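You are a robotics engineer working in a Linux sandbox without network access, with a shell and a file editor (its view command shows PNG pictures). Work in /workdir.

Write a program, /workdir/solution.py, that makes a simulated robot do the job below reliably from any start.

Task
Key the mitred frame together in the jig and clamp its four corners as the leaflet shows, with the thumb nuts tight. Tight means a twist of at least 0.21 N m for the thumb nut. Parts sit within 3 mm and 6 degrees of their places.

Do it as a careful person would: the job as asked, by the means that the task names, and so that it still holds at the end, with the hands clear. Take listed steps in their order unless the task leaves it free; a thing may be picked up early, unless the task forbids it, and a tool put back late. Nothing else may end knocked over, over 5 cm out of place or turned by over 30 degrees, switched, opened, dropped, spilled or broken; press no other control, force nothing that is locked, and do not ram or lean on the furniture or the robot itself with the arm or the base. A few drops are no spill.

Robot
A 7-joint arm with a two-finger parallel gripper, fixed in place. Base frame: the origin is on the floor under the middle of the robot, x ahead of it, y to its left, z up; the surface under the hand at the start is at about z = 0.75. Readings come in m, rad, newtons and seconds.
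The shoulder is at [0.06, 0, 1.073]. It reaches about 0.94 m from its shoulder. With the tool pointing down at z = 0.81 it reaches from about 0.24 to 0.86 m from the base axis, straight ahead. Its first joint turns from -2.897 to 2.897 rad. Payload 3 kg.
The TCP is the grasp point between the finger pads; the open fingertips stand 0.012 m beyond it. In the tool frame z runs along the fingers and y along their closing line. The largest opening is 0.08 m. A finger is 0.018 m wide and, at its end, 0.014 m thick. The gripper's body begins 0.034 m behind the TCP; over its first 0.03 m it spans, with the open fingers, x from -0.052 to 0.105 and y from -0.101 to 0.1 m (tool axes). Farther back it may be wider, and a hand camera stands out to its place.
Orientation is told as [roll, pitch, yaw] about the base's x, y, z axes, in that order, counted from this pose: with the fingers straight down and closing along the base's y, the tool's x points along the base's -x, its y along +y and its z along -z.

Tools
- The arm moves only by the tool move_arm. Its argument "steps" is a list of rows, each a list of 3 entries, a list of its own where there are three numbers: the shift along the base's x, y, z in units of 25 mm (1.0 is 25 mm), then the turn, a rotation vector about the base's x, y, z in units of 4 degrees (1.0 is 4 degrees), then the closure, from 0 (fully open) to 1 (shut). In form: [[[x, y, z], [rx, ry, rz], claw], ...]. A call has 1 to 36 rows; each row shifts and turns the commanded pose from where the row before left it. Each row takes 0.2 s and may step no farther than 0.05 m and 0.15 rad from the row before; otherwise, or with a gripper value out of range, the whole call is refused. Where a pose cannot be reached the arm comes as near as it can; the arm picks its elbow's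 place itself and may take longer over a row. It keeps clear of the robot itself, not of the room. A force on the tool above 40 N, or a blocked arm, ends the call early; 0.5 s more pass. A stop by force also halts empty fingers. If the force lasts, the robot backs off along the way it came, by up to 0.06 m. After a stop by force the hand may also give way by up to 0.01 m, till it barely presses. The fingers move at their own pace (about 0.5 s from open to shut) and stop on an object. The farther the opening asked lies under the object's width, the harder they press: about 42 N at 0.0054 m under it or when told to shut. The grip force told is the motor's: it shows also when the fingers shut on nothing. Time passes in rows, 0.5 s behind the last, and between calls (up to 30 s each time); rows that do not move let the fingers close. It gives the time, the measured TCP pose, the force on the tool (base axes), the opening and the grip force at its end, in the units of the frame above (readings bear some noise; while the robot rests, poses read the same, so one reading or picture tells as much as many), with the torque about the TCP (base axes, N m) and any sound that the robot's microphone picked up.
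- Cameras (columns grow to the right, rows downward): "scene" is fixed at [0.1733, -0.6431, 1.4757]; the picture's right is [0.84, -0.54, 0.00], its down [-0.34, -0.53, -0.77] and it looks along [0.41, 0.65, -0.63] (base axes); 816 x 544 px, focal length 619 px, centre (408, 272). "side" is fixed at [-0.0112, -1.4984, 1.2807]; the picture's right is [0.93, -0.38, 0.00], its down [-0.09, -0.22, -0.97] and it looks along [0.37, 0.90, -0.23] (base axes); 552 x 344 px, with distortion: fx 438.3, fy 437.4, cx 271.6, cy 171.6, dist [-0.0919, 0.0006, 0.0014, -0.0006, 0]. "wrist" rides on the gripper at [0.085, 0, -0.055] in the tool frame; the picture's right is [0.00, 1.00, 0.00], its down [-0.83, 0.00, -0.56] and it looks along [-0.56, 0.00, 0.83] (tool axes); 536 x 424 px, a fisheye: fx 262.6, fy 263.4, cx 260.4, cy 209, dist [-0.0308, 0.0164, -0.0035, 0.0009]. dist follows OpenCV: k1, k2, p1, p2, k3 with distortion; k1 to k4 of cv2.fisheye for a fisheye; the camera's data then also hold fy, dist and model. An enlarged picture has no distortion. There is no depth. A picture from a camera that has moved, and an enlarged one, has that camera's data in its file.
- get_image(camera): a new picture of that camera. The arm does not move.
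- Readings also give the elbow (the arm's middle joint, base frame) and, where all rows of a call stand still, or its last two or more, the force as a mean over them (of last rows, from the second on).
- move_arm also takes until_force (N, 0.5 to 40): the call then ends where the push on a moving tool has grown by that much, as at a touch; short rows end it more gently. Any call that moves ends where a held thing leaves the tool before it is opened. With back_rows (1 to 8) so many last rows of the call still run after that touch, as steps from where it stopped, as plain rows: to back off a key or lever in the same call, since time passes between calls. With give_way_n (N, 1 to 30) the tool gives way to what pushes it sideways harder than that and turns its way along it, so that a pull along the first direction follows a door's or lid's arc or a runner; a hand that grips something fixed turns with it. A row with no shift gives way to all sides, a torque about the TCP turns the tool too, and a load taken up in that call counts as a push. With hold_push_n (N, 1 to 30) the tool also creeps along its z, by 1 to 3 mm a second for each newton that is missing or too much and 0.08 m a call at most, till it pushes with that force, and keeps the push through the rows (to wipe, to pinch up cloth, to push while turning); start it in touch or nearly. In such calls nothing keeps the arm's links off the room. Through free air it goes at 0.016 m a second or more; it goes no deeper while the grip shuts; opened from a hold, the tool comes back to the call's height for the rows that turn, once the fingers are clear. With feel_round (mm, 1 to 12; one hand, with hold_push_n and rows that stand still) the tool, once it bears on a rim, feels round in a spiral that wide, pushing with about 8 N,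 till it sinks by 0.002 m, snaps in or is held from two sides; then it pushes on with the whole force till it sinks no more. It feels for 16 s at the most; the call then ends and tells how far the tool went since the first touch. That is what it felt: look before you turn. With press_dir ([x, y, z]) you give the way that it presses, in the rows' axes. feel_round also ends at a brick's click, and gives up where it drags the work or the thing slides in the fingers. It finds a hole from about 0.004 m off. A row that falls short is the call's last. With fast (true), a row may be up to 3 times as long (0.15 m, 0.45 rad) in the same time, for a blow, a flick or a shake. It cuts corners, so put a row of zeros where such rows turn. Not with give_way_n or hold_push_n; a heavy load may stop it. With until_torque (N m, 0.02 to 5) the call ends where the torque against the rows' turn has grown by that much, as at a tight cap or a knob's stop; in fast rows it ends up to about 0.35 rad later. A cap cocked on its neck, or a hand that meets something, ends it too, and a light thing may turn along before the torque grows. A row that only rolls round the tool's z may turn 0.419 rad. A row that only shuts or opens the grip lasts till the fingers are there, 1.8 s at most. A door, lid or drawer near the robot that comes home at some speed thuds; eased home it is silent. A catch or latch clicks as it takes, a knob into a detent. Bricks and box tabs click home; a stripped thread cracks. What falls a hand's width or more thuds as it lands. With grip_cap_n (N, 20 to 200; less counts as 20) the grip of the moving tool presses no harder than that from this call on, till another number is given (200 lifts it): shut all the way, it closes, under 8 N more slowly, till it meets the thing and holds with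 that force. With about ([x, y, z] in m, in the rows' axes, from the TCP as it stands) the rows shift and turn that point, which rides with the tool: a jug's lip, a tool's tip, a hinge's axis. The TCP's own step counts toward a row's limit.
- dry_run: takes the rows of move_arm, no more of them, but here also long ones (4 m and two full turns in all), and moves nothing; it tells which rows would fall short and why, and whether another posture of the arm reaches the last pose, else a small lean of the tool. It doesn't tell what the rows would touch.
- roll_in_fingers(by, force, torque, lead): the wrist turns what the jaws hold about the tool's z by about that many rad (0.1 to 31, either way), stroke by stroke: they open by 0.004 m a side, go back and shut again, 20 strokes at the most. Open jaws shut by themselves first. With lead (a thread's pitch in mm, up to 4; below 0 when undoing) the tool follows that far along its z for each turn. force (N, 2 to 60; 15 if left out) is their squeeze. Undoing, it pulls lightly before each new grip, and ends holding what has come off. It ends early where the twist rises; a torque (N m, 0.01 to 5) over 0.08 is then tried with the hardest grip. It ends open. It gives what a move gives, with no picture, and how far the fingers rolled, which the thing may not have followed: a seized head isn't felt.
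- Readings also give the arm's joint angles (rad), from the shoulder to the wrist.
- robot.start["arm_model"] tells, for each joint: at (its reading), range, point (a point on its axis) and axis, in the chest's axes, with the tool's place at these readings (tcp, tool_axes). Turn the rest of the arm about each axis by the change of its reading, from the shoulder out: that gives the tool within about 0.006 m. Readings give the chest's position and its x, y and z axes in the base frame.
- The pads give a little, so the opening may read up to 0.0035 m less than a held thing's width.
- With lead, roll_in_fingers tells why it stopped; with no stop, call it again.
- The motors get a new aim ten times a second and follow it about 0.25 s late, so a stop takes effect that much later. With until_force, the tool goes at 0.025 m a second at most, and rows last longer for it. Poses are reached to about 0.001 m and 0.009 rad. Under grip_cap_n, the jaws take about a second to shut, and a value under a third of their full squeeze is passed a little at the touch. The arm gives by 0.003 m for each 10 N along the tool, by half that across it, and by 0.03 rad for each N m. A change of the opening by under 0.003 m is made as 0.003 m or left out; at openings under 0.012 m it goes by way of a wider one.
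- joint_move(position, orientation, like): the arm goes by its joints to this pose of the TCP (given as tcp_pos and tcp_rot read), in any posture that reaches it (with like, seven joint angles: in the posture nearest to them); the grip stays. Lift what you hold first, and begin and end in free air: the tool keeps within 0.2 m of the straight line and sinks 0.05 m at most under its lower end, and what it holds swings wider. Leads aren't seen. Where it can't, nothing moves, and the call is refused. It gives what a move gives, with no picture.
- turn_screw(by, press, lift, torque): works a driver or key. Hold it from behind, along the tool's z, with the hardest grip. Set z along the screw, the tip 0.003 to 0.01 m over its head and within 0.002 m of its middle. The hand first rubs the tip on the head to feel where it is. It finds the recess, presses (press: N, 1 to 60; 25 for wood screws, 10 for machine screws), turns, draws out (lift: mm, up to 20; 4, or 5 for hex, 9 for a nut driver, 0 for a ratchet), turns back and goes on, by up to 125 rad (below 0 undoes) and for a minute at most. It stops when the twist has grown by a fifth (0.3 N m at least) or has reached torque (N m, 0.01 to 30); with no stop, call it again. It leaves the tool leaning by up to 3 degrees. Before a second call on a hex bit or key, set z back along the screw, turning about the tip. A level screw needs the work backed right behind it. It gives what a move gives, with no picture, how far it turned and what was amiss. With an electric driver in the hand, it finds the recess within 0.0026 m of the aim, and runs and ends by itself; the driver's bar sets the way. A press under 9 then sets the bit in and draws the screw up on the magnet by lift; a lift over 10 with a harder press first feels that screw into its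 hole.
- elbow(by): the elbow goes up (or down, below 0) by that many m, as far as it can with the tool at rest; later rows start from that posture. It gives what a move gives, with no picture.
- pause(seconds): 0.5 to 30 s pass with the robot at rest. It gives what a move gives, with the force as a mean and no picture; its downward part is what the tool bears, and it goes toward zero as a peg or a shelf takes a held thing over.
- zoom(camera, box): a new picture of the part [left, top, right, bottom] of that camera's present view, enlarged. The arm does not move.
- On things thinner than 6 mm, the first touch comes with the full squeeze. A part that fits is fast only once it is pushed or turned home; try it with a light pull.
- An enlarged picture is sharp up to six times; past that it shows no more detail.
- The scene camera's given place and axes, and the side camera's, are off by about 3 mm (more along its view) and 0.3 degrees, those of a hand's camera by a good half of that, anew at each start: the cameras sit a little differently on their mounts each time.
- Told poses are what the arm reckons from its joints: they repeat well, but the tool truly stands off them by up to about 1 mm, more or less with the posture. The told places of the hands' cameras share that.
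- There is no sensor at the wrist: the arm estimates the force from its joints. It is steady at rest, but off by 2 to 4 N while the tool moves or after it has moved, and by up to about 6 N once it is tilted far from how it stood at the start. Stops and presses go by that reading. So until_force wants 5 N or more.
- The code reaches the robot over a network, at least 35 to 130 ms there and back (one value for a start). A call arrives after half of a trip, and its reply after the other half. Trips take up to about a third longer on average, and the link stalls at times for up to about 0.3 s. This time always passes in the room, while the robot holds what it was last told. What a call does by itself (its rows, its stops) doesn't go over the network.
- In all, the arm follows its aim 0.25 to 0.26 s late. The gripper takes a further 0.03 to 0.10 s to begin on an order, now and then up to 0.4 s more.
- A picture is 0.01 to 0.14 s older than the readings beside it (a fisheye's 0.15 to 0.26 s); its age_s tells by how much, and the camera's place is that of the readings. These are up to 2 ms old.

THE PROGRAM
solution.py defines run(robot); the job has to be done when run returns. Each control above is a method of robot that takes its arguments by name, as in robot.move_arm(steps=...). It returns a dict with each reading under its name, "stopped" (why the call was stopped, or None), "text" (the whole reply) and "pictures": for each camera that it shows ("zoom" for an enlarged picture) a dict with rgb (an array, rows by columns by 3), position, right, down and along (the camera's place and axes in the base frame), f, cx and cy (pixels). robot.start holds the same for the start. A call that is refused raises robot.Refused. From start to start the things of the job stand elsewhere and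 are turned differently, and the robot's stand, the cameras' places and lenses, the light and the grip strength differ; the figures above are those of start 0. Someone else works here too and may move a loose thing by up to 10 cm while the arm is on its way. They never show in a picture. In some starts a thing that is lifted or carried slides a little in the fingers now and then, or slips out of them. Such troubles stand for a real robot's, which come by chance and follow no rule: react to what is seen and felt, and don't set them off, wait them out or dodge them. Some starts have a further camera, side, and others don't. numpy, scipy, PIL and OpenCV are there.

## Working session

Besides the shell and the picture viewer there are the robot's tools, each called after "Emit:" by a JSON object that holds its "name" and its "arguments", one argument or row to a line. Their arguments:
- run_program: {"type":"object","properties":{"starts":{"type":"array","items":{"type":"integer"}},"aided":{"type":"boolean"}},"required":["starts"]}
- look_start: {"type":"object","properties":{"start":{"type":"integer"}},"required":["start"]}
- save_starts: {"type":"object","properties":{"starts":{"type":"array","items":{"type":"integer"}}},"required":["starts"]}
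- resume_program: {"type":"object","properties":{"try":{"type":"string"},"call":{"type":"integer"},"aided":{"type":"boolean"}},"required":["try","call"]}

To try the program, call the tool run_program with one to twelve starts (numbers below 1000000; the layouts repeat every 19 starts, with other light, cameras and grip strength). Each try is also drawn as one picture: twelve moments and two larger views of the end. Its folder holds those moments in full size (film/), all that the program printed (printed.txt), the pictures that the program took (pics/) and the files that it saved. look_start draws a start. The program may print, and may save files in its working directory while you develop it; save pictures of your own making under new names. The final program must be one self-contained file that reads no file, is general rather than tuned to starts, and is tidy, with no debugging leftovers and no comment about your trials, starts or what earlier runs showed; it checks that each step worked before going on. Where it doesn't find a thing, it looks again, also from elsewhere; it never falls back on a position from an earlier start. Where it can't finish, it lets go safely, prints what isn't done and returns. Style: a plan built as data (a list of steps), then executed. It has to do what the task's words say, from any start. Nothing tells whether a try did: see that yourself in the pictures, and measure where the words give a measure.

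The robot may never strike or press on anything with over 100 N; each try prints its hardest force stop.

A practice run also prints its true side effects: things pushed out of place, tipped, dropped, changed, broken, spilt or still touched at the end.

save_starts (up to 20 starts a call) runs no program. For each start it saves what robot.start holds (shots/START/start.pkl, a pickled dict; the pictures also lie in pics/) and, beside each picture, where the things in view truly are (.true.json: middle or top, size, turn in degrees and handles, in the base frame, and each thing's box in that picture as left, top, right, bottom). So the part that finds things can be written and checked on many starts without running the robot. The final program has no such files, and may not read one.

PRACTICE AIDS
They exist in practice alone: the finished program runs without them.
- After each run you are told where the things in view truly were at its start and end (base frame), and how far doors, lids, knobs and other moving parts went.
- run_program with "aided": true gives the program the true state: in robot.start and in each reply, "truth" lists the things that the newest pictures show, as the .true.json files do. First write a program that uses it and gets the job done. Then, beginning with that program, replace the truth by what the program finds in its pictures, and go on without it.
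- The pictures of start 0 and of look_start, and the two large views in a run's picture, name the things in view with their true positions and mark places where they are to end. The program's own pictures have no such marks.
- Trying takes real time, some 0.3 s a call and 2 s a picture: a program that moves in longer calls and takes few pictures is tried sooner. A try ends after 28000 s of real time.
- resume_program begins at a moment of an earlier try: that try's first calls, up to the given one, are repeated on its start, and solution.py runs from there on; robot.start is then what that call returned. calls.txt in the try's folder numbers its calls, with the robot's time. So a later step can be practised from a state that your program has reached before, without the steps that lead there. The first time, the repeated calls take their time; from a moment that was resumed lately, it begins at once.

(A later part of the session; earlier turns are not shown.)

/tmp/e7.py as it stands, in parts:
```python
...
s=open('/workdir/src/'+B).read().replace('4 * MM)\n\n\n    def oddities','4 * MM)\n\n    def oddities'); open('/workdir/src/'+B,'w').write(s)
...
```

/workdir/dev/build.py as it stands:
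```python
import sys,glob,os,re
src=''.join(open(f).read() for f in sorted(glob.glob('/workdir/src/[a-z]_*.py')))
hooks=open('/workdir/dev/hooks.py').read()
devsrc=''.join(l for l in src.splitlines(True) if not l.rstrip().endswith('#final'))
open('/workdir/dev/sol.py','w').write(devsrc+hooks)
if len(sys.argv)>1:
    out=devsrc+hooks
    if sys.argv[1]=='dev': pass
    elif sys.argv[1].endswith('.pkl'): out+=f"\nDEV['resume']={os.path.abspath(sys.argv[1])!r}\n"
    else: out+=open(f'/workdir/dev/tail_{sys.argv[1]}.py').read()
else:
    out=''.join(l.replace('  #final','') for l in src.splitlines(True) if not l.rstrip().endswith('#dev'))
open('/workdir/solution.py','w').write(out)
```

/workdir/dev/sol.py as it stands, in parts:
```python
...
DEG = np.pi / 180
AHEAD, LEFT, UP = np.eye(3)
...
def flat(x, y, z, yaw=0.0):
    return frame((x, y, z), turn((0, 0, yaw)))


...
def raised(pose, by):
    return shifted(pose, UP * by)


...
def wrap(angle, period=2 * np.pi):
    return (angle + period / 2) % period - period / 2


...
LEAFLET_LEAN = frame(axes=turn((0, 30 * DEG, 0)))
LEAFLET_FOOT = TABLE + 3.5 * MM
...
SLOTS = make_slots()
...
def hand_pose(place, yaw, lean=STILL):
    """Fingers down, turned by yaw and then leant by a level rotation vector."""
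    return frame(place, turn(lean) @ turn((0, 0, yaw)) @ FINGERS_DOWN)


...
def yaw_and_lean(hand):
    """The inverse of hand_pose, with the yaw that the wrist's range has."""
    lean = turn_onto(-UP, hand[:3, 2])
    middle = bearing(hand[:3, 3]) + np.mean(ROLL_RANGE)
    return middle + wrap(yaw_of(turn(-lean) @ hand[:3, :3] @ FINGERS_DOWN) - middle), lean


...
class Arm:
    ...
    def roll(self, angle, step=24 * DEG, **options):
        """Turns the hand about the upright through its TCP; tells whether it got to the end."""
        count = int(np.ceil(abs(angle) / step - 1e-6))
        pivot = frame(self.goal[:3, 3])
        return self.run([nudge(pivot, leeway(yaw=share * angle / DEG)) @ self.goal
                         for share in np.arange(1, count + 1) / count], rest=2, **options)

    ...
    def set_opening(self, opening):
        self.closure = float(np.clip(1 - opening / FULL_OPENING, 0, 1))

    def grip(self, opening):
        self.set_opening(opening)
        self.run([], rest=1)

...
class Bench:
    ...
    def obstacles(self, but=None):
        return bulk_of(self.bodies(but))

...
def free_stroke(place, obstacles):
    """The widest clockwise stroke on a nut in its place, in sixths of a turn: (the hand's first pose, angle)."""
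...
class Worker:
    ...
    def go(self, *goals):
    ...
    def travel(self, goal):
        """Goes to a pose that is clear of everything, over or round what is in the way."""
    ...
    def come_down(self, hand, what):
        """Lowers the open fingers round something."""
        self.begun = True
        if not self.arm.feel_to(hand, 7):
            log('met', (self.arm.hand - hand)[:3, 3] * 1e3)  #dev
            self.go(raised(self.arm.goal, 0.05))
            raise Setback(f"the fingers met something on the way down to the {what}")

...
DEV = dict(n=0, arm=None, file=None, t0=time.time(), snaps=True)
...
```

```bash
cd /workdir && cat /tmp/m.py; python3 /tmp/m.py 3 'runs/041_start210/pics/058_wrist.png' 'runs/041_start210/pics/070_wrist.png' 'runs/041_start210/pics/08[048]_zoom.png' 'runs/041_start210/pics/094_wrist.png' 'runs/041_start210/pics/109_zoom.png' 'runs/041_start210/pics/112_zoom.png' 'runs/041_start210/pics/120_wrist.png'
```

```text
import sys,glob,cv2,numpy as np
fs=[f for p in sys.argv[2:] for f in sorted(glob.glob(p))]
n=int(sys.argv[1]); ims=[cv2.resize(cv2.imread(f),(400,400),interpolation=cv2.INTER_AREA) for f in fs]
for im,f in zip(ims,fs): cv2.putText(im,f.split('/')[-1][:-4],(4,16),0,0.5,(0,255,0),1)
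while len(ims)%n: ims.append(ims[0]*0)
cv2.imwrite('/workdir/viz/t1.png',np.vstack([np.hstack(ims[i:i+n]) for i in range(0,len(ims),n)]))
```

View /workdir/viz/t1.png

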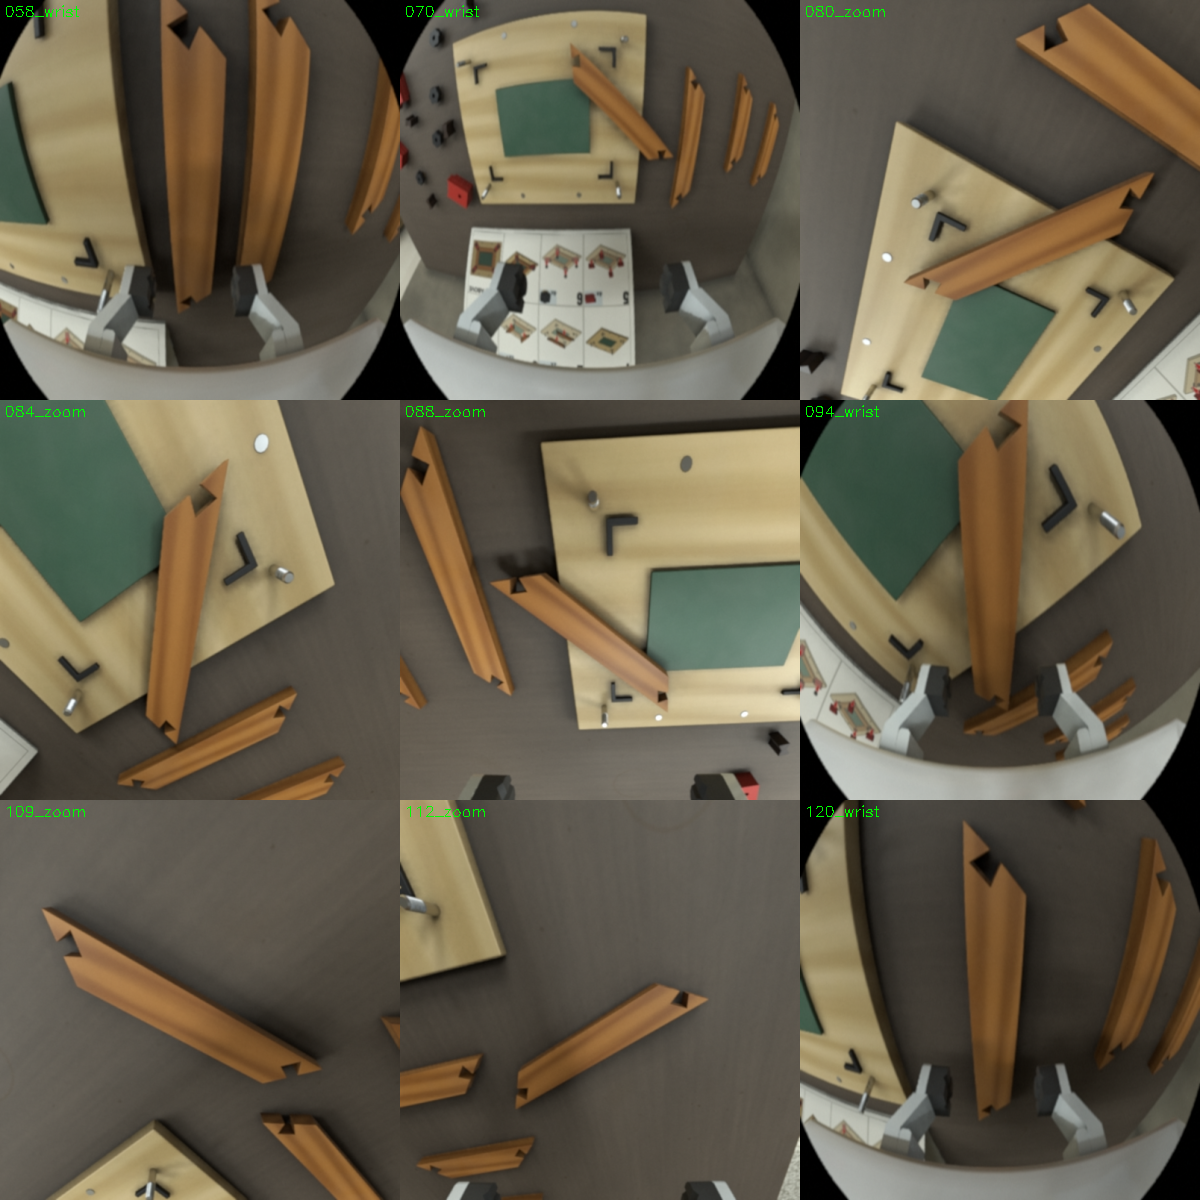

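Emit:
{"name": "run_program", "arguments": {
  "starts": [219,220,221,222,223,224,225,226,227]
}}

```text
start 219: the program ran to its end; ended at 1165 s after 745 calls; force stops 0; side effects: none; picture: runs/042_start219/film.png
truly, at the start (base frame, m): long mitred moulding middle [0.665, 0.278, 0.759], turned -175.0 degrees; short mitred moulding middle [0.678, 0.422, 0.759], turned 7.0 degrees; long mitred moulding middle [0.665, 0.343, 0.759], turned 0.0 degrees; short mitred moulding middle [0.767, 0.488, 0.759], turned -1.0 degrees; butterfly key middle [0.837, -0.161, 0.764], turned -121.0 degrees; corner hold-down middle [0.581, -0.207, 0.765], turned 131.0 degrees; butterfly key middle [0.466, 0.042, 0.764], turned 68.0 degrees; corner hold-down middle [0.401, -0.201, 0.765], turned -169.0 degrees; butterfly key middle [0.824, -0.27, 0.764], turned -56.0 degrees; corner hold-down middle [0.81, -0.405, 0.765], turned 152.0 degrees; butterfly key middle [0.738, -0.219, 0.764], turned -31.0 degrees; corner hold-down middle [0.651, -0.374, 0.765], turned -141.0 degrees; thumb nut middle [0.446, -0.401, 0.759], turned -35.0 degrees; thumb nut middle [0.409, -0.052, 0.759], turned 147.0 degrees; thumb nut middle [0.655, -0.227, 0.759], turned 84.0 degrees; thumb nut middle [0.682, -0.297, 0.759], turned -113.0 degrees
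truly, at the end (base frame, m): long mitred moulding middle [0.593, 0.05, 0.777], turned -90.0 degrees; short mitred moulding middle [0.665, 0.152, 0.777], turned 180.0 degrees; long mitred moulding middle [0.737, 0.05, 0.777], turned 90.0 degrees; short mitred moulding middle [0.664, -0.052, 0.777], turned 0.0 degrees; butterfly key middle [0.593, 0.153, 0.782], turned 45.0 degrees; corner hold-down middle [0.764, -0.079, 0.783], turned 135.0 degrees; butterfly key middle [0.737, -0.051, 0.782], turned 45.0 degrees; corner hold-down middle [0.566, 0.179, 0.783], turned -45.0 degrees; butterfly key middle [0.592, -0.052, 0.782], turned -46.0 degrees; corner hold-down middle [0.566, -0.079, 0.783], turned 45.0 degrees; butterfly key middle [0.738, 0.152, 0.782], turned -44.0 degrees; corner hold-down middle [0.764, 0.179, 0.783], turned -135.0 degrees; thumb nut middle [0.559, 0.186, 0.807], turned 106.0 degrees; thumb nut middle [0.771, 0.186, 0.807], turned -80.0 degrees; thumb nut middle [0.771, -0.086, 0.807], turned -163.0 degrees; thumb nut middle [0.559, -0.086, 0.807], turned 17.0 degrees
fit the far long moulding: the long moulding is not where it was
Done.

start 220: the program ran to its end; ended at 1130 s after 733 calls; force stops 0; side effects: none; picture: runs/042_start220/film.png
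truly, at the start (base frame, m): long mitred moulding middle [0.588, 0.277, 0.759], turned -177.0 degrees; short mitred moulding middle [0.735, 0.419, 0.759], turned 168.0 degrees; long mitred moulding middle [0.665, 0.343, 0.759], turned 0.0 degrees; short mitred moulding middle [0.495, 0.491, 0.759], turned 79.0 degrees; butterfly key middle [0.407, -0.35, 0.764], turned 114.0 degrees; corner hold-down middle [0.565, -0.194, 0.765], turned -30.0 degrees; butterfly key middle [0.447, -0.355, 0.764], turned -105.0 degrees; corner hold-down middle [0.812, -0.44, 0.765], turned -77.0 degrees; butterfly key middle [0.635, -0.247, 0.764], turned -11.0 degrees; corner hold-down middle [0.699, -0.228, 0.765], turned -51.0 degrees; butterfly key middle [0.61, -0.355, 0.764], turned -60.0 degrees; corner hold-down middle [0.327, -0.147, 0.765], turned -46.0 degrees; thumb nut middle [0.689, -0.323, 0.759], turned -7.0 degrees; thumb nut middle [0.746, -0.343, 0.759], turned 179.0 degrees; thumb nut middle [0.467, -0.155, 0.759], turned -140.0 degrees; thumb nut middle [0.804, -0.191, 0.759], turned 48.0 degrees
truly, at the end (base frame, m): long mitred moulding middle [0.737, 0.05, 0.777], turned 90.0 degrees; short mitred moulding middle [0.665, -0.052, 0.777], turned 0.0 degrees; long mitred moulding middle [0.593, 0.05, 0.777], turned -90.0 degrees; short mitred moulding middle [0.665, 0.152, 0.777], turned 180.0 degrees; butterfly key middle [0.593, -0.052, 0.782], turned 134.0 degrees; corner hold-down middle [0.764, -0.079, 0.783], turned 135.0 degrees; butterfly key middle [0.593, 0.153, 0.782], turned 45.0 degrees; corner hold-down middle [0.567, -0.079, 0.783], turned 45.0 degrees; butterfly key middle [0.736, 0.152, 0.782], turned 135.0 degrees; corner hold-down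 middle [0.764, 0.179, 0.783], turned -135.0 degrees; butterfly key middle [0.737, -0.052, 0.782], turned 45.0 degrees; corner hold-down middle [0.567, 0.179, 0.783], turned -45.0 degrees; thumb nut middle [0.559, -0.086, 0.807], turned 137.0 degrees; thumb nut middle [0.771, -0.086, 0.807], turned -42.0 degrees; thumb nut middle [0.559, 0.186, 0.807], turned 41.0 degrees; thumb nut middle [0.771, 0.186, 0.807], turned 159.0 degrees
Done.

start 221: the program ran to its end; ended at 1262 s after 802 calls; force stops 0; side effects: none; picture: runs/042_start221/film.png
truly, at the start (base frame, m): long mitred moulding middle [0.609, 0.381, 0.759], turned -179.0 degrees; short mitred moulding middle [0.579, 0.529, 0.759], turned -14.0 degrees; long mitred moulding middle [0.609, 0.453, 0.759], turned 0.0 degrees; short mitred moulding middle [0.628, 0.665, 0.759], turned -130.0 degrees; butterfly key middle [0.779, -0.058, 0.764], turned -139.0 degrees; corner hold-down middle [0.517, -0.091, 0.765], turned 158.0 degrees; butterfly key middle [0.872, -0.225, 0.764], turned 24.0 degrees; corner hold-down middle [0.543, -0.228, 0.765], turned -160.0 degrees; butterfly key middle [0.475, -0.232, 0.764], turned -155.0 degrees; corner hold-down middle [0.661, -0.292, 0.765], turned -42.0 degrees; butterfly key middle [0.842, 0.046, 0.764], turned 178.0 degrees; corner hold-down middle [0.51, -0.331, 0.765], turned -123.0 degrees; thumb nut middle [0.384, -0.19, 0.759], turned 108.0 degrees; thumb nut middle [0.686, -0.116, 0.759], turned -61.0 degrees; thumb nut middle [0.738, -0.203, 0.759], turned -83.0 degrees; thumb nut middle [0.597, -0.127, 0.759], turned -59.0 degrees
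truly, at the end (base frame, m): long mitred moulding middle [0.593, 0.15, 0.777], turned -90.0 degrees; short mitred moulding middle [0.665, 0.252, 0.777], turned -180.0 degrees; long mitred moulding middle [0.737, 0.15, 0.777], turned 90.0 degrees; short mitred moulding middle [0.665, 0.047, 0.777], turned 0.0 degrees; butterfly key middle [0.737, 0.252, 0.782], turned -45.0 degrees; corner hold-down middle [0.566, 0.278, 0.783], turned -45.0 degrees; butterfly key middle [0.593, 0.047, 0.782], turned -45.0 degrees; corner hold-down middle [0.567, 0.021, 0.783], turned 45.0 degrees; butterfly key middle [0.736, 0.047, 0.782], turned -135.0 degrees; corner hold-down middle [0.764, 0.279, 0.783], turned -135.0 degrees; butterfly key middle [0.593, 0.252, 0.782], turned 45.0 degrees; corner hold-down middle [0.764, 0.02, 0.783], turned 135.0 degrees; thumb nut middle [0.559, 0.014, 0.807], turned -92.0 degrees; thumb nut middle [0.771, 0.014, 0.807], turned 96.0 degrees; thumb nut middle [0.771, 0.286, 0.807], turned 110.0 degrees; thumb nut middle [0.559, 0.286, 0.807], turned 119.0 degrees
fit the right short moulding: the short moulding is not where it was
Done.

start 222: the program ran to its end; ended at 1684 s after 1025 calls; force stops 0; side effects: none; picture: runs/042_start222/film.png
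truly, at the start (base frame, m): long mitred moulding middle [0.637, 0.279, 0.759], turned 179.0 degrees; short mitred moulding middle [0.665, 0.41, 0.759], turned 0.0 degrees; long mitred moulding middle [0.676, 0.347, 0.759], turned 5.0 degrees; short mitred moulding middle [0.591, 0.547, 0.759], turned -92.0 degrees; butterfly key middle [0.619, -0.332, 0.764], turned -147.0 degrees; corner hold-down middle [0.606, -0.228, 0.765], turned 144.0 degrees; butterfly key middle [0.467, -0.107, 0.764], turned 69.0 degrees; corner hold-down middle [0.755, -0.279, 0.765], turned -1.0 degrees; butterfly key middle [0.618, -0.462, 0.764], turned 22.0 degrees; corner hold-down middle [0.707, -0.188, 0.765], turned -129.0 degrees; butterfly key middle [0.874, -0.37, 0.764], turned -41.0 degrees; corner hold-down middle [0.902, -0.287, 0.765], turned -136.0 degrees; thumb nut middle [0.748, -0.384, 0.759], turned -7.0 degrees; thumb nut middle [0.69, -0.483, 0.759], turned -179.0 degrees; thumb nut middle [0.419, -0.28, 0.759], turned 174.0 degrees; thumb nut middle [0.519, -0.283, 0.759], turned 6.0 degrees
truly, at the end (base frame, m): long mitred moulding middle [0.737, 0.05, 0.777], turned 90.0 degrees; short mitred moulding middle [0.664, -0.052, 0.777], turned 0.0 degrees; long mitred moulding middle [0.593, 0.05, 0.777], turned -90.0 degrees; short mitred moulding middle [0.664, 0.152, 0.777], turned 180.0 degrees; butterfly key middle [0.737, -0.052, 0.782], turned -135.0 degrees; corner hold-down middle [0.565, 0.179, 0.783], turned -45.0 degrees; butterfly key middle [0.592, 0.152, 0.782], turned -135.0 degrees; corner hold-down middle [0.763, -0.079, 0.783], turned 135.0 degrees; butterfly key middle [0.736, 0.151, 0.782], turned 135.0 degrees; corner hold-down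 middle [0.765, 0.179, 0.783], turned -135.0 degrees; butterfly key middle [0.593, -0.052, 0.782], turned -45.0 degrees; corner hold-down middle [0.565, -0.079, 0.783], turned 45.0 degrees; thumb nut middle [0.559, 0.186, 0.807], turned 168.0 degrees; thumb nut middle [0.559, -0.086, 0.807], turned -45.0 degrees; thumb nut middle [0.771, -0.086, 0.807], turned -65.0 degrees; thumb nut middle [0.771, 0.186, 0.807], turned 167.0 degrees
fit the far long moulding: the long moulding slipped out of the fingers
fit the far long moulding: the long moulding is not where it was
fit the near right butterfly key: the butterfly key slipped out of the fingers
fit the far left hold-down: the arm fell short of its goal
fit the near left hold-down: the hold-down slipped out of the fingers
fit the near left hold-down: the arm fell short of its goal
Done.

start 223: the program ran to its end; ended at 1139 s after 746 calls; force stops 0; side effects: none; picture: runs/042_start223/film.png
truly, at the start (base frame, m): long mitred moulding middle [0.648, 0.22, 0.759], turned -176.0 degrees; short mitred moulding middle [0.628, 0.382, 0.759], turned -3.0 degrees; long mitred moulding middle [0.685, 0.297, 0.759], turned -6.0 degrees; short mitred moulding middle [0.567, 0.52, 0.759], turned -66.0 degrees; butterfly key middle [0.626, -0.217, 0.764], turned -122.0 degrees; corner hold-down middle [0.521, -0.256, 0.765], turned 172.0 degrees; butterfly key middle [0.703, -0.204, 0.764], turned 156.0 degrees; corner hold-down middle [0.791, -0.322, 0.765], turned 122.0 degrees; butterfly key middle [0.533, -0.36, 0.764], turned 151.0 degrees; corner hold-down middle [0.53, -0.423, 0.765], turned -23.0 degrees; butterfly key middle [0.732, -0.358, 0.764], turned 98.0 degrees; corner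 hold-down middle [0.856, -0.398, 0.765], turned 7.0 degrees; thumb nut middle [0.458, -0.087, 0.759], turned 92.0 degrees; thumb nut middle [0.326, -0.129, 0.759], turned -30.0 degrees; thumb nut middle [0.76, -0.233, 0.759], turned 106.0 degrees; thumb nut middle [0.603, -0.529, 0.759], turned -100.0 degrees
truly, at the end (base frame, m): long mitred moulding middle [0.737, 0.001, 0.777], turned 90.0 degrees; short mitred moulding middle [0.666, -0.102, 0.777], turned 0.0 degrees; long mitred moulding middle [0.593, 0.001, 0.777], turned -90.0 degrees; short mitred moulding middle [0.665, 0.102, 0.777], turned 180.0 degrees; butterfly key middle [0.593, 0.102, 0.782], turned 45.0 degrees; corner hold-down middle [0.764, 0.129, 0.783], turned -135.0 degrees; butterfly key middle [0.737, -0.102, 0.782], turned -133.0 degrees; corner hold-down middle [0.566, 0.129, 0.783], turned -45.0 degrees; butterfly key middle [0.594, -0.101, 0.782], turned 134.0 degrees; corner hold-down middle [0.764, -0.129, 0.783], turned 135.0 degrees; butterfly key middle [0.737, 0.103, 0.782], turned -45.0 degrees; corner hold-down middle [0.566, -0.129, 0.783], turned 45.0 degrees; thumb nut middle [0.771, -0.136, 0.807], turned -112.0 degrees; thumb nut middle [0.559, -0.136, 0.807], turned 132.0 degrees; thumb nut middle [0.771, 0.136, 0.807], turned -156.0 degrees; thumb nut middle [0.559, 0.136, 0.807], turned 97.0 degrees
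Done.

start 224: the program ran to its end; ended at 1204 s after 768 calls; force stops 0; side effects: none; picture: runs/042_start224/film.png
truly, at the start (base frame, m): long mitred moulding middle [0.711, 0.265, 0.759], turned 178.0 degrees; short mitred moulding middle [0.649, 0.58, 0.759], turned -154.0 degrees; long mitred moulding middle [0.574, 0.331, 0.759], turned 3.0 degrees; short mitred moulding middle [0.516, 0.437, 0.759], turned 175.0 degrees; butterfly key middle [0.839, 0.133, 0.764], turned 153.0 degrees; corner hold-down middle [0.558, -0.22, 0.765], turned -83.0 degrees; butterfly key middle [0.574, -0.329, 0.764], turned 160.0 degrees; corner hold-down middle [0.749, -0.417, 0.765], turned 76.0 degrees; butterfly key middle [0.572, -0.284, 0.764], turned -70.0 degrees; corner hold-down middle [0.658, -0.223, 0.765], turned 45.0 degrees; butterfly key middle [0.419, -0.065, 0.764], turned 31.0 degrees; corner hold-down middle [0.455, -0.131, 0.765], turned -131.0 degrees; thumb nut middle [0.435, 0.051, 0.759], turned -20.0 degrees; thumb nut middle [0.821, -0.23, 0.759], turned -35.0 degrees; thumb nut middle [0.903, -0.266, 0.759], turned -107.0 degrees; thumb nut middle [0.776, -0.317, 0.759], turned 125.0 degrees
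truly, at the end (base frame, m): long mitred moulding middle [0.593, 0.05, 0.777], turned -90.0 degrees; short mitred moulding middle [0.665, -0.052, 0.777], turned 0.0 degrees; long mitred moulding middle [0.737, 0.049, 0.777], turned 90.0 degrees; short mitred moulding middle [0.666, 0.152, 0.777], turned -180.0 degrees; butterfly key middle [0.593, -0.052, 0.782], turned -45.0 degrees; corner hold-down middle [0.764, 0.18, 0.783], turned -135.0 degrees; butterfly key middle [0.594, 0.152, 0.782], turned 45.0 degrees; corner hold-down middle [0.566, -0.079, 0.783], turned 45.0 degrees; butterfly key middle [0.737, -0.053, 0.782], turned 45.0 degrees; corner hold-down middle [0.566, 0.179, 0.783], turned -45.0 degrees; butterfly key middle [0.738, 0.152, 0.782], turned 134.0 degrees; corner hold-down middle [0.764, -0.079, 0.783], turned 134.0 degrees; thumb nut middle [0.771, 0.186, 0.807], turned 164.0 degrees; thumb nut middle [0.559, 0.186, 0.807], turned 104.0 degrees; thumb nut middle [0.559, -0.086, 0.807], turned -37.0 degrees; thumb nut middle [0.771, -0.086, 0.807], turned -95.0 degrees
Done.

start 225: the program ran to its end; ended at 1113 s after 717 calls; force stops 0; side effects: none; picture: runs/042_start225/film.png
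truly, at the start (base frame, m): long mitred moulding middle [0.622, 0.366, 0.759], turned -177.0 degrees; short mitred moulding middle [0.664, 0.528, 0.759], turned 16.0 degrees; long mitred moulding middle [0.693, 0.437, 0.759], turned 0.0 degrees; short mitred moulding middle [0.558, 0.646, 0.759], turned 155.0 degrees; butterfly key middle [0.849, 0.067, 0.764], turned -83.0 degrees; corner hold-down middle [0.687, -0.349, 0.765], turned -52.0 degrees; butterfly key middle [0.565, -0.077, 0.764], turned 79.0 degrees; corner hold-down middle [0.715, -0.123, 0.765], turned 127.0 degrees; butterfly key middle [0.713, -0.282, 0.764], turned -76.0 degrees; corner hold-down middle [0.414, -0.199, 0.765], turned 44.0 degrees; butterfly key middle [0.486, -0.093, 0.764], turned -56.0 degrees; corner hold-down middle [0.829, -0.149, 0.765], turned 28.0 degrees; thumb nut middle [0.54, -0.216, 0.759], turned 177.0 degrees; thumb nut middle [0.315, 0.059, 0.759], turned 135.0 degrees; thumb nut middle [0.459, -0.037, 0.759], turned -98.0 degrees; thumb nut middle [0.787, -0.064, 0.759], turned -37.0 degrees
truly, at the end (base frame, m): long mitred moulding middle [0.593, 0.15, 0.777], turned -90.0 degrees; short mitred moulding middle [0.666, 0.252, 0.777], turned 180.0 degrees; long mitred moulding middle [0.737, 0.15, 0.777], turned 90.0 degrees; short mitred moulding middle [0.665, 0.048, 0.777], turned 0.0 degrees; butterfly key middle [0.593, 0.048, 0.782], turned -45.0 degrees; corner hold-down middle [0.566, 0.28, 0.783], turned -45.0 degrees; butterfly key middle [0.737, 0.049, 0.782], turned 45.0 degrees; corner hold-down middle [0.765, 0.28, 0.783], turned -135.0 degrees; butterfly key middle [0.737, 0.252, 0.782], turned 135.0 degrees; corner hold-down middle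 [0.566, 0.021, 0.783], turned 45.0 degrees; butterfly key middle [0.594, 0.253, 0.782], turned -135.0 degrees; corner hold-down middle [0.765, 0.021, 0.783], turned 135.0 degrees; thumb nut middle [0.559, 0.286, 0.807], turned -5.0 degrees; thumb nut middle [0.559, 0.014, 0.807], turned -92.0 degrees; thumb nut middle [0.771, 0.014, 0.807], turned 26.0 degrees; thumb nut middle [0.771, 0.286, 0.807], turned 170.0 degrees
Done.

start 226: the program ran to its end; ended at 1285 s after 816 calls; force stops 0; side effects: none; picture: runs/042_start226/film.png
truly, at the start (base frame, m): long mitred moulding middle [0.602, 0.373, 0.759], turned 177.0 degrees; short mitred moulding middle [0.763, 0.531, 0.759], turned 16.0 degrees; long mitred moulding middle [0.662, 0.437, 0.759], turned 0.0 degrees; short mitred moulding middle [0.515, 0.535, 0.759], turned -29.0 degrees; butterfly key middle [0.731, -0.22, 0.764], turned -44.0 degrees; corner hold-down middle [0.472, -0.1, 0.765], turned -5.0 degrees; butterfly key middle [0.946, -0.12, 0.764], turned 90.0 degrees; corner hold-down middle [0.531, -0.288, 0.765], turned 82.0 degrees; butterfly key middle [0.61, -0.079, 0.764], turned -49.0 degrees; corner hold-down middle [0.722, -0.124, 0.765], turned -112.0 degrees; butterfly key middle [0.836, -0.135, 0.764], turned -170.0 degrees; corner hold-down middle [0.634, -0.18, 0.765], turned 79.0 degrees; thumb nut middle [0.352, -0.161, 0.759], turned -113.0 degrees; thumb nut middle [0.468, 0.08, 0.759], turned 92.0 degrees; thumb nut middle [0.444, -0.276, 0.759], turned 88.0 degrees; thumb nut middle [0.765, -0.052, 0.759], turned -6.0 degrees
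truly, at the end (base frame, m): long mitred moulding middle [0.593, 0.149, 0.777], turned -90.0 degrees; short mitred moulding middle [0.665, 0.048, 0.777], turned 0.0 degrees; long mitred moulding middle [0.737, 0.149, 0.777], turned 90.0 degrees; short mitred moulding middle [0.665, 0.252, 0.777], turned 180.0 degrees; butterfly key middle [0.737, 0.048, 0.782], turned 45.0 degrees; corner hold-down middle [0.567, 0.021, 0.783], turned 45.0 degrees; butterfly key middle [0.593, 0.047, 0.782], turned 135.0 degrees; corner hold-down middle [0.565, 0.279, 0.783], turned -45.0 degrees; butterfly key middle [0.737, 0.251, 0.782], turned -46.0 degrees; corner hold-down middle [0.764, 0.28, 0.783], turned -135.0 degrees; butterfly key middle [0.593, 0.252, 0.782], turned 46.0 degrees; corner hold-down middle [0.764, 0.02, 0.783], turned 135.0 degrees; thumb nut middle [0.559, 0.286, 0.807], turned 56.0 degrees; thumb nut middle [0.771, 0.286, 0.807], turned -69.0 degrees; thumb nut middle [0.771, 0.014, 0.807], turned -150.0 degrees; thumb nut middle [0.559, 0.014, 0.807], turned 149.0 degrees
fit the far long moulding: the long moulding is not where it was
fit the near long moulding: the long moulding slipped out of the fingers
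screw on the near right thumb nut: the thumb nut cannot be gripped as it lies
Done.

start 227: the program ran to its end; ended at 1367 s after 872 calls; force stops 0; side effects: none; picture: runs/042_start227/film.png
truly, at the start (base frame, m): long mitred moulding middle [0.706, 0.37, 0.759], turned 174.0 degrees; short mitred moulding middle [0.683, 0.523, 0.759], turned -4.0 degrees; long mitred moulding middle [0.676, 0.444, 0.759], turned 3.0 degrees; short mitred moulding middle [0.583, 0.673, 0.759], turned -70.0 degrees; butterfly key middle [0.443, -0.089, 0.764], turned 21.0 degrees; corner hold-down middle [0.424, 0.074, 0.765], turned 3.0 degrees; butterfly key middle [0.842, 0.044, 0.764], turned -60.0 degrees; corner hold-down middle [0.74, -0.265, 0.765], turned 74.0 degrees; butterfly key middle [0.667, -0.043, 0.764], turned 161.0 degrees; corner hold-down middle [0.93, -0.182, 0.765], turned 148.0 degrees; butterfly key middle [0.527, -0.059, 0.764], turned -145.0 degrees; corner hold-down middle [0.715, -0.141, 0.765], turned 113.0 degrees; thumb nut middle [0.647, -0.181, 0.759], turned -74.0 degrees; thumb nut middle [0.831, -0.062, 0.759], turned -8.0 degrees; thumb nut middle [0.797, -0.19, 0.759], turned 91.0 degrees; thumb nut middle [0.467, -0.158, 0.759], turned -92.0 degrees
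truly, at the end (base frame, m): long mitred moulding middle [0.593, 0.15, 0.777], turned -90.0 degrees; short mitred moulding middle [0.665, 0.252, 0.777], turned -180.0 degrees; long mitred moulding middle [0.737, 0.149, 0.777], turned 90.0 degrees; short mitred moulding middle [0.665, 0.048, 0.777], turned 0.0 degrees; butterfly key middle [0.737, 0.047, 0.782], turned 45.0 degrees; corner hold-down middle [0.566, 0.28, 0.783], turned -45.0 degrees; butterfly key middle [0.592, 0.251, 0.782], turned -135.0 degrees; corner hold-down middle [0.764, 0.02, 0.783], turned 135.0 degrees; butterfly key middle [0.593, 0.047, 0.782], turned 135.0 degrees; corner hold-down middle [0.566, 0.021, 0.783], turned 45.0 degrees; butterfly key middle [0.737, 0.252, 0.782], turned -45.0 degrees; corner hold-down middle [0.764, 0.278, 0.783], turned -135.0 degrees; thumb nut middle [0.771, 0.014, 0.807], turned 92.0 degrees; thumb nut middle [0.559, 0.014, 0.807], turned -102.0 degrees; thumb nut middle [0.771, 0.286, 0.807], turned -67.0 degrees; thumb nut middle [0.559, 0.286, 0.807], turned 61.0 degrees
fit the far long moulding: the long moulding is not where it was
fit the near long moulding: the long moulding slipped out of the fingers
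screw on the near left thumb nut: the thumb nut slipped out of the fingers
Done.
```

```bash
cd /workdir && cat dev/tail_probe.py; tail -3 runs/042_start222/calls.txt; ls runs/042_start222/film
```

```text
import json
DEV.update(json.load(open('/workdir/dev/conf.json')))
def run(robot):
    w, _ = dev_worker(robot); a, b = w.arm, w.bench
    def yaw(slot, home):
        w.travel(raised(home, 0.045))
        pose = b.jig @ b.fitted[slot]
        s, f = search_lying([a.zoom(carry(pose, NUT.shape.corners), 8 * MM)], NUT.shape, pose, square(3 * MM, MM), NUT.period / 2, MM)
        return f
    for slot in SLOTS[-4:]:
        stud = carry(b.jig @ slot.place, NUT.grip_at)
        y, stroke = free_stroke(stud, b.obstacles(but=slot))
        a.set_opening(0.048)
        f = yaw(slot, hand_pose(stud, y - stroke / 2))
        y = y - stroke / 2 + wrap(yaw_of(f) - y + stroke / 2, 60 * DEG)
        home = hand_pose(carry(f, NUT.grip_at), y)
        f0 = yaw(slot, home); home = hand_pose(carry(f0, NUT.grip_at), y)
        out = []
        for n in (3, 6, 9, 14):
            w.go(raised(home, 0.035)); w.come_down(home, 'nut'); a.grip(0); w0 = a.opening; t = []
            for _ in range(n):
                a.roll(-DEG); t.append(a.twist)
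            wide = a.opening - w0
            a.grip(0.048); w.go(raised(a.goal, 0.045))
            f1 = yaw(slot, home)
            out.append('%d deg: twist %.2f prise %.1f nut %.1f' % (n, np.mean(t[-3:]), wide * 1e3, -wrap(yaw_of(f1) - yaw_of(f0), 60 * DEG) / DEG))
        print(slot.name, ' | '.join(out))
1023 1678.0 s move_arm
1024 1683.2 s move_arm
1025 1684.1 s move_arm
00_0s.png
01_44s.png
02_78s.png
03_121s.png
04_215s.png
05_368s.png
06_582s.png
07_806s.png
08_1060s.png
09_1241s.png
10_1455s.png
11_1684s.png
```

View /workdir/runs/042_start222/film.png

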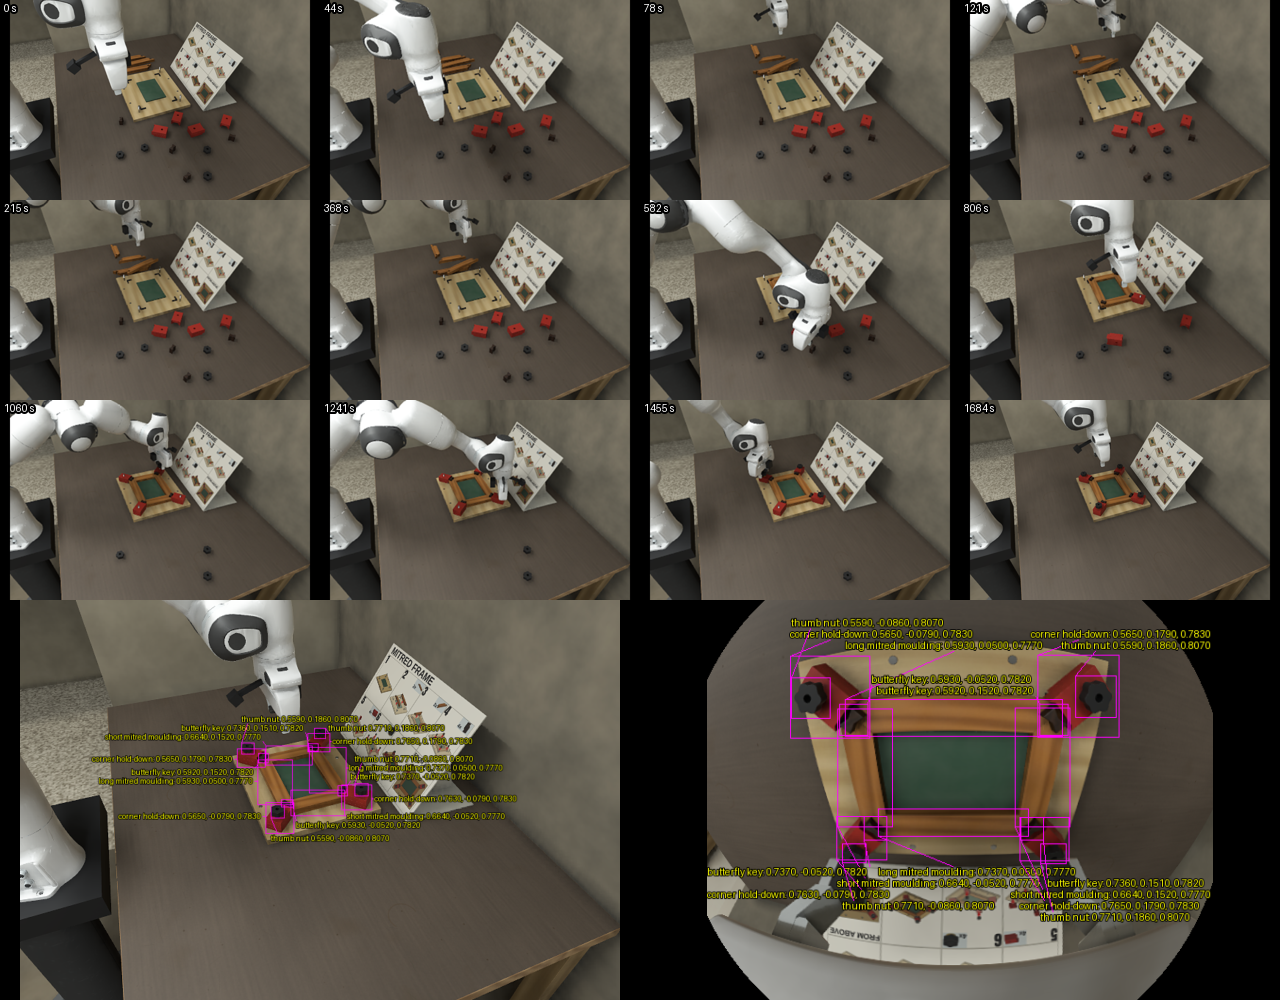

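```bash
cd /workdir && cat > dev/tail_probe2.py <<'E'

def run(robot):
    first_look = robot.get_image(camera='wrist')
    robot.start = dict(robot.start, pictures=first_look['pictures'])
    w = Worker(robot); a, b = w.arm, w.bench
    DEV['arm'] = a; DEV['snaps'] = False
    a.closure = 0.0
    nuts = [t for t in first_look['truth'] if 'nut' in str(t.get('name', t))]
    print(nuts[0])
    mid = np.mean([t['middle'] for t in nuts], 0)
    b.jig = flat(*mid[:2], 0.768, 0)
    b.fitted = {s: s.place for s in SLOTS}
    b.leaflet = flat(mid[0] + 0.175, mid[1], LEAFLET_FOOT, 0) @ LEAFLET_LEAN
    def true_turn(at):
        seen = [t for t in robot.get_image(camera='wrist')['truth'] if 'nut' in str(t.get('name', t))]
        t = min(seen, key=lambda t: np.linalg.norm(np.array(t['middle'])[:2] - at[:2]))
        return [v for k, v in t.items() if 'turn' in k or 'yaw' in k][0]
    for slot in SLOTS[-4:]:
        start, stroke = free_stroke(b.jig @ slot.place, b.obstacles(but=slot))
        at = start[:3, 3]
        y = yaw_and_lean(start)[0] - stroke / 2
        a.set_opening(0.048)
        w.travel(hand_pose(at + UP * 0.045, y))
        t0 = true_turn(at)
        home = hand_pose(at, y + wrap(t0 * DEG - y, 60 * DEG))
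        out = []
        for n in (4, 7, 10, 15):
            w.go(raised(home, 0.035)); w.come_down(home, 'nut'); a.grip(0); w0 = a.opening; t = []; g = a.reading['gripper_force']
            for _ in range(n):
                a.roll(-DEG); t.append(a.twist)
            wide = a.opening - w0
            a.grip(0.048); w.go(raised(a.goal, 0.045))
            out.append('%d deg: twist %.2f prise %.1f nut %.1f' % (n, np.mean(t[-3:]), wide * 1e3, -wrap((true_turn(at) - t0) * DEG) / DEG))
        print(slot.name, 'grip', g, 'w %.1f' % (w0 * 1e3), ' | '.join(out))
E
python3 dev/build.py probe2; tail -1 runs/042_start227/calls.txt; tail -1 runs/041_start218/calls.txt; python3 -c "
import json,glob
f=sorted(glob.glob('/workdir/shots/100/pics/*wrist*.true.json'))[0]; print(str(json.load(open(f)))[:400])"
```

```text
872 1367.3 s move_arm
879 1375.0 s move_arm
{'time_s': 0.0, 'things': [{'name': 'long mitred moulding', 'centre': [0.582, 0.221, 0.759], 'size': [0.24, 0.036, 0.018], 'yaw': -2.0, 'tilt': 0, 'foot_top_z': [0.75, 0.768], 'box': [432, 192, 475, 270]}, {'name': 'short mitred moulding', 'centre': [0.698, 0.399, 0.759], 'size': [0.18, 0.036, 0.018], 'yaw': -6.0, 'tilt': 0, 'foot_top_z': [0.75, 0.768], 'box': [459, 236, 492, 282]}, {'name': 'long
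```

```bash
cd /workdir && sed -i "s/t\['middle'\]/t['centre']/g; s/    print(nuts\[0\])//" dev/tail_probe2.py && python3 - <<'E'
p='/workdir/dev/tail_probe2.py'
s=open(p).read()
s=s.replace("def run(robot):","def things(r):\n    t = r['truth']\n    return t['things'] if isinstance(t, dict) else t\ndef run(robot):")
s=s.replace("first_look['truth']","things(first_look)").replace("robot.get_image(camera='wrist')['truth']","things(robot.get_image(camera='wrist'))")
open(p,'w').write(s)
E
python3 dev/build.py probe2
```

```text
(no output)
```

Emit:
{"name": "resume_program", "arguments": {
  "try": "042_start227",
  "call": 872,
  "aided": true
}}

```text
start 227: the program ran to its end; ended at 1681 s after 249 calls; force stops 0; side effects: none; picture: runs/043_start227/film.png
truly, at the start (base frame, m): long mitred moulding middle [0.706, 0.37, 0.759], turned 174.0 degrees; short mitred moulding middle [0.683, 0.523, 0.759], turned -4.0 degrees; long mitred moulding middle [0.676, 0.444, 0.759], turned 3.0 degrees; short mitred moulding middle [0.583, 0.673, 0.759], turned -70.0 degrees; butterfly key middle [0.443, -0.089, 0.764], turned 21.0 degrees; corner hold-down middle [0.424, 0.074, 0.765], turned 3.0 degrees; butterfly key middle [0.842, 0.044, 0.764], turned -60.0 degrees; corner hold-down middle [0.74, -0.265, 0.765], turned 74.0 degrees; butterfly key middle [0.667, -0.043, 0.764], turned 161.0 degrees; corner hold-down middle [0.93, -0.182, 0.765], turned 148.0 degrees; butterfly key middle [0.527, -0.059, 0.764], turned -145.0 degrees; corner hold-down middle [0.715, -0.141, 0.765], turned 113.0 degrees; thumb nut middle [0.647, -0.181, 0.759], turned -74.0 degrees; thumb nut middle [0.831, -0.062, 0.759], turned -8.0 degrees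; thumb nut middle [0.797, -0.19, 0.759], turned 91.0 degrees; thumb nut middle [0.467, -0.158, 0.759], turned -92.0 degrees
truly, at the end (base frame, m): long mitred moulding middle [0.593, 0.15, 0.777], turned -90.0 degrees; short mitred moulding middle [0.665, 0.252, 0.777], turned -180.0 degrees; long mitred moulding middle [0.737, 0.149, 0.777], turned 90.0 degrees; short mitred moulding middle [0.665, 0.048, 0.777], turned 0.0 degrees; butterfly key middle [0.737, 0.047, 0.782], turned 45.0 degrees; corner hold-down middle [0.566, 0.28, 0.783], turned -45.0 degrees; butterfly key middle [0.592, 0.251, 0.782], turned -135.0 degrees; corner hold-down middle [0.764, 0.02, 0.783], turned 135.0 degrees; butterfly key middle [0.593, 0.047, 0.782], turned 135.0 degrees; corner hold-down middle [0.566, 0.021, 0.783], turned 45.0 degrees; butterfly key middle [0.737, 0.252, 0.782], turned -45.0 degrees; corner hold-down middle [0.764, 0.278, 0.783], turned -135.0 degrees; thumb nut middle [0.771, 0.014, 0.807], turned 86.0 degrees; thumb nut middle [0.559, 0.014, 0.807], turned -108.0 degrees; thumb nut middle [0.771, 0.286, 0.807], turned -74.0 degrees; thumb nut middle [0.559, 0.286, 0.807], turned 55.0 degrees
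far left thumb nut grip 21.8 w 28.3 4 deg: twist 0.23 prise 0.1 nut 2.0 | 7 deg: twist 0.45 prise 0.5 nut 3.0 | 10 deg: twist 0.16 prise 0.7 nut 5.0 | 15 deg: twist 0.30 prise 0.8 nut 7.0
far right thumb nut grip 21.7 w 28.2 4 deg: twist 0.27 prise 0.3 nut 1.0 | 7 deg: twist 0.33 prise 0.7 nut 3.0 | 10 deg: twist 0.35 prise 0.5 nut 4.0 | 15 deg: twist 0.25 prise 0.9 nut 6.0
near left thumb nut grip 22.2 w 28.2 4 deg: twist 0.20 prise 0.2 nut 1.0 | 7 deg: twist 0.41 prise 0.7 nut 2.0 | 10 deg: twist 0.34 prise 0.7 nut 4.0 | 15 deg: twist 0.31 prise 0.9 nut 6.0
near right thumb nut grip 21.9 w 28.3 4 deg: twist 0.36 prise 0.3 nut 1.0 | 7 deg: twist 0.21 prise 0.6 nut 3.0 | 10 deg: twist 0.27 prise 0.7 nut 4.0 | 15 deg: twist 0.29 prise 0.8 nut 6.0
```

```bash
cd /workdir && python3 - <<'E'
s=open('dev/tail_probe2.py').read()
i=s.index("        out = []")
s=s[:i]+'''        w.go(raised(home, 0.035)); w.come_down(home, 'nut'); a.grip(0)
        rows = []; y0 = yaw_and_lean(a.hand)[0]
        for step in [1.5] * 36 + [-1.5] * 60:
            a.roll(step * DEG)
            rows.append(((yaw_and_lean(a.hand)[0] - y0) / DEG, wrap((true_turn(at) - t0) * DEG) / DEG, a.twist, a.opening * 1e3, a.reading['gripper_force']))
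        np.save('curve%d.npy' % SLOTS.index(slot), np.array(rows))
        a.grip(0.048); w.go(raised(a.goal, 0.045))
'''
s=s.replace("SLOTS[-4:]","SLOTS[-4:-1]")
open('dev/tail_probe3.py','w').write(s)
E
python3 dev/build.py probe3
```

```text
(no output)
```

Emit:
{"name": "resume_program", "arguments": {
  "try": "042_start227",
  "call": 872,
  "aided": true
}}

```text
start 227: the program ran to its end; ended at 1776 s after 598 calls; force stops 0; side effects: none; picture: runs/044_start227/film.png
truly, at the start (base frame, m): long mitred moulding middle [0.706, 0.37, 0.759], turned 174.0 degrees; short mitred moulding middle [0.683, 0.523, 0.759], turned -4.0 degrees; long mitred moulding middle [0.676, 0.444, 0.759], turned 3.0 degrees; short mitred moulding middle [0.583, 0.673, 0.759], turned -70.0 degrees; butterfly key middle [0.443, -0.089, 0.764], turned 21.0 degrees; corner hold-down middle [0.424, 0.074, 0.765], turned 3.0 degrees; butterfly key middle [0.842, 0.044, 0.764], turned -60.0 degrees; corner hold-down middle [0.74, -0.265, 0.765], turned 74.0 degrees; butterfly key middle [0.667, -0.043, 0.764], turned 161.0 degrees; corner hold-down middle [0.93, -0.182, 0.765], turned 148.0 degrees; butterfly key middle [0.527, -0.059, 0.764], turned -145.0 degrees; corner hold-down middle [0.715, -0.141, 0.765], turned 113.0 degrees; thumb nut middle [0.647, -0.181, 0.759], turned -74.0 degrees; thumb nut middle [0.831, -0.062, 0.759], turned -8.0 degrees; thumb nut middle [0.797, -0.19, 0.759], turned 91.0 degrees; thumb nut middle [0.467, -0.158, 0.759], turned -92.0 degrees
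truly, at the end (base frame, m): long mitred moulding middle [0.593, 0.15, 0.777], turned -90.0 degrees; short mitred moulding middle [0.665, 0.252, 0.777], turned -180.0 degrees; long mitred moulding middle [0.737, 0.149, 0.777], turned 90.0 degrees; short mitred moulding middle [0.665, 0.048, 0.777], turned 0.0 degrees; butterfly key middle [0.737, 0.047, 0.782], turned 45.0 degrees; corner hold-down middle [0.566, 0.28, 0.783], turned -45.0 degrees; butterfly key middle [0.592, 0.251, 0.782], turned -135.0 degrees; corner hold-down middle [0.764, 0.02, 0.783], turned 135.0 degrees; butterfly key middle [0.593, 0.047, 0.782], turned 135.0 degrees; corner hold-down middle [0.566, 0.021, 0.783], turned 45.0 degrees; butterfly key middle [0.737, 0.252, 0.782], turned -45.0 degrees; corner hold-down middle [0.764, 0.278, 0.783], turned -135.0 degrees; thumb nut middle [0.771, 0.014, 0.807], turned 89.0 degrees; thumb nut middle [0.559, 0.014, 0.807], turned -102.0 degrees; thumb nut middle [0.771, 0.286, 0.807], turned -71.0 degrees; thumb nut middle [0.559, 0.286, 0.807], turned 58.0 degrees
```

```bash
cd /workdir && cat > dev/plot_curve.py <<'E'
import sys,glob,cv2,numpy as np
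fs=sorted(glob.glob(sys.argv[1]+'/curve*.npy'))
W,H=1200,300
img=np.full((H*len(fs),W,3),255,np.uint8)
for i,f in enumerate(fs):
    d=np.load(f); n=len(d); x=np.arange(n)*(W-60)/n+40
    def line(v,lo,hi,c):
        p=np.c_[x,i*H+H-10-(v-lo)/(hi-lo)*(H-20)].astype(np.int32); cv2.polylines(img,[p],False,c,1,cv2.LINE_AA)
    for t in np.arange(-0.6,0.81,0.2):
        y=int(i*H+H-10-(t+0.6)/1.4*(H-20)); cv2.line(img,(40,y),(W,y),(220,220,220)); cv2.putText(img,'%.1f'%t,(2,y+4),0,0.4,(0,0,0))
    line(d[:,2],-0.6,0.8,(0,0,255)); line(np.convolve(d[:,2],np.ones(5)/5,'same'),-0.6,0.8,(0,0,0))
    line(d[:,1],-60,80,(255,0,0)); line(d[:,0],-60,80,(255,180,120)); line(d[:,3]-d[:,3].min(),-6,8,(0,160,0))
cv2.imwrite('/workdir/viz/t1.png',img)
E
python3 dev/plot_curve.py runs/044_start227; python3 -c "
import numpy as np
np.set_printoptions(precision=2,suppress=True,linewidth=200)
d=np.load('/workdir/runs/044_start227/curve12.npy'); print(d[::2].T)"
```

```text
[[  0.97   3.72   7.05  10.03  13.23  16.21  19.19  22.34  25.21  28.42  31.28  34.43  37.24  40.22  43.2   46.29  49.45  52.31  52.31  49.5   46.52  43.49  40.74  37.64  34.61  31.68  28.53  25.61
   22.52  19.71  16.73  13.92  10.94   7.91   4.98   1.78  -0.98  -3.78  -6.82  -9.91 -13.06 -15.87 -19.19 -22.06 -25.15 -28.19 -31.17 -34.38]
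 [  0.     3.     6.     9.    13.    16.    19.    22.    25.    28.    31.    34.    37.    40.    43.    46.    49.    52.    52.    49.    46.    43.    40.    37.    34.    31.    28.    25.
   22.    20.    17.    14.    11.     8.     6.     3.     0.     0.    -1.    -2.    -2.    -3.    -3.    -3.    -4.    -4.    -4.    -4.  ]
 [ -0.26  -0.32  -0.27  -0.29  -0.22  -0.21  -0.16  -0.25  -0.27  -0.25  -0.35  -0.2   -0.04  -0.21  -0.2   -0.26  -0.27  -0.15   0.04  -0.12  -0.28  -0.23  -0.16  -0.18  -0.19  -0.15  -0.01   0.01
   -0.08  -0.1   -0.11  -0.23  -0.13   0.11   0.1    0.01   0.06   0.11  -0.09   0.12   0.1    0.19   0.06  -0.12   0.01  -0.01  -0.1   -0.25]
 [ 27.5   27.5   27.5   27.5   27.4   27.4   27.4   27.4   27.4   27.4   27.4   27.4   27.4   27.4   27.4   27.4   27.4   27.4   27.4   27.4   27.4   27.4   27.4   27.4   27.4   27.4   27.4   27.4
   27.4   27.4   27.4   27.4   27.4   27.4   27.4   27.5   27.5   28.2   28.6   29.1   29.8   30.1   30.6   30.9   31.    31.4   31.4   31.5 ]
 [ 22.4   22.1   22.2   22.3   21.9   22.5   21.6   22.    21.9   21.6   21.9   22.3   22.    22.2   22.3   21.9   22.2   22.1   21.8   21.8   21.7   22.4   22.1   22.8   21.7   22.3   22.    22.1
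   21.8   21.9   21.8   21.9   21.9   21.5   21.9   21.9   22.4   22.    22.6   21.9   21.9   22.1   21.5   21.5   22.1   22.4   22.2   22.  ]]
```

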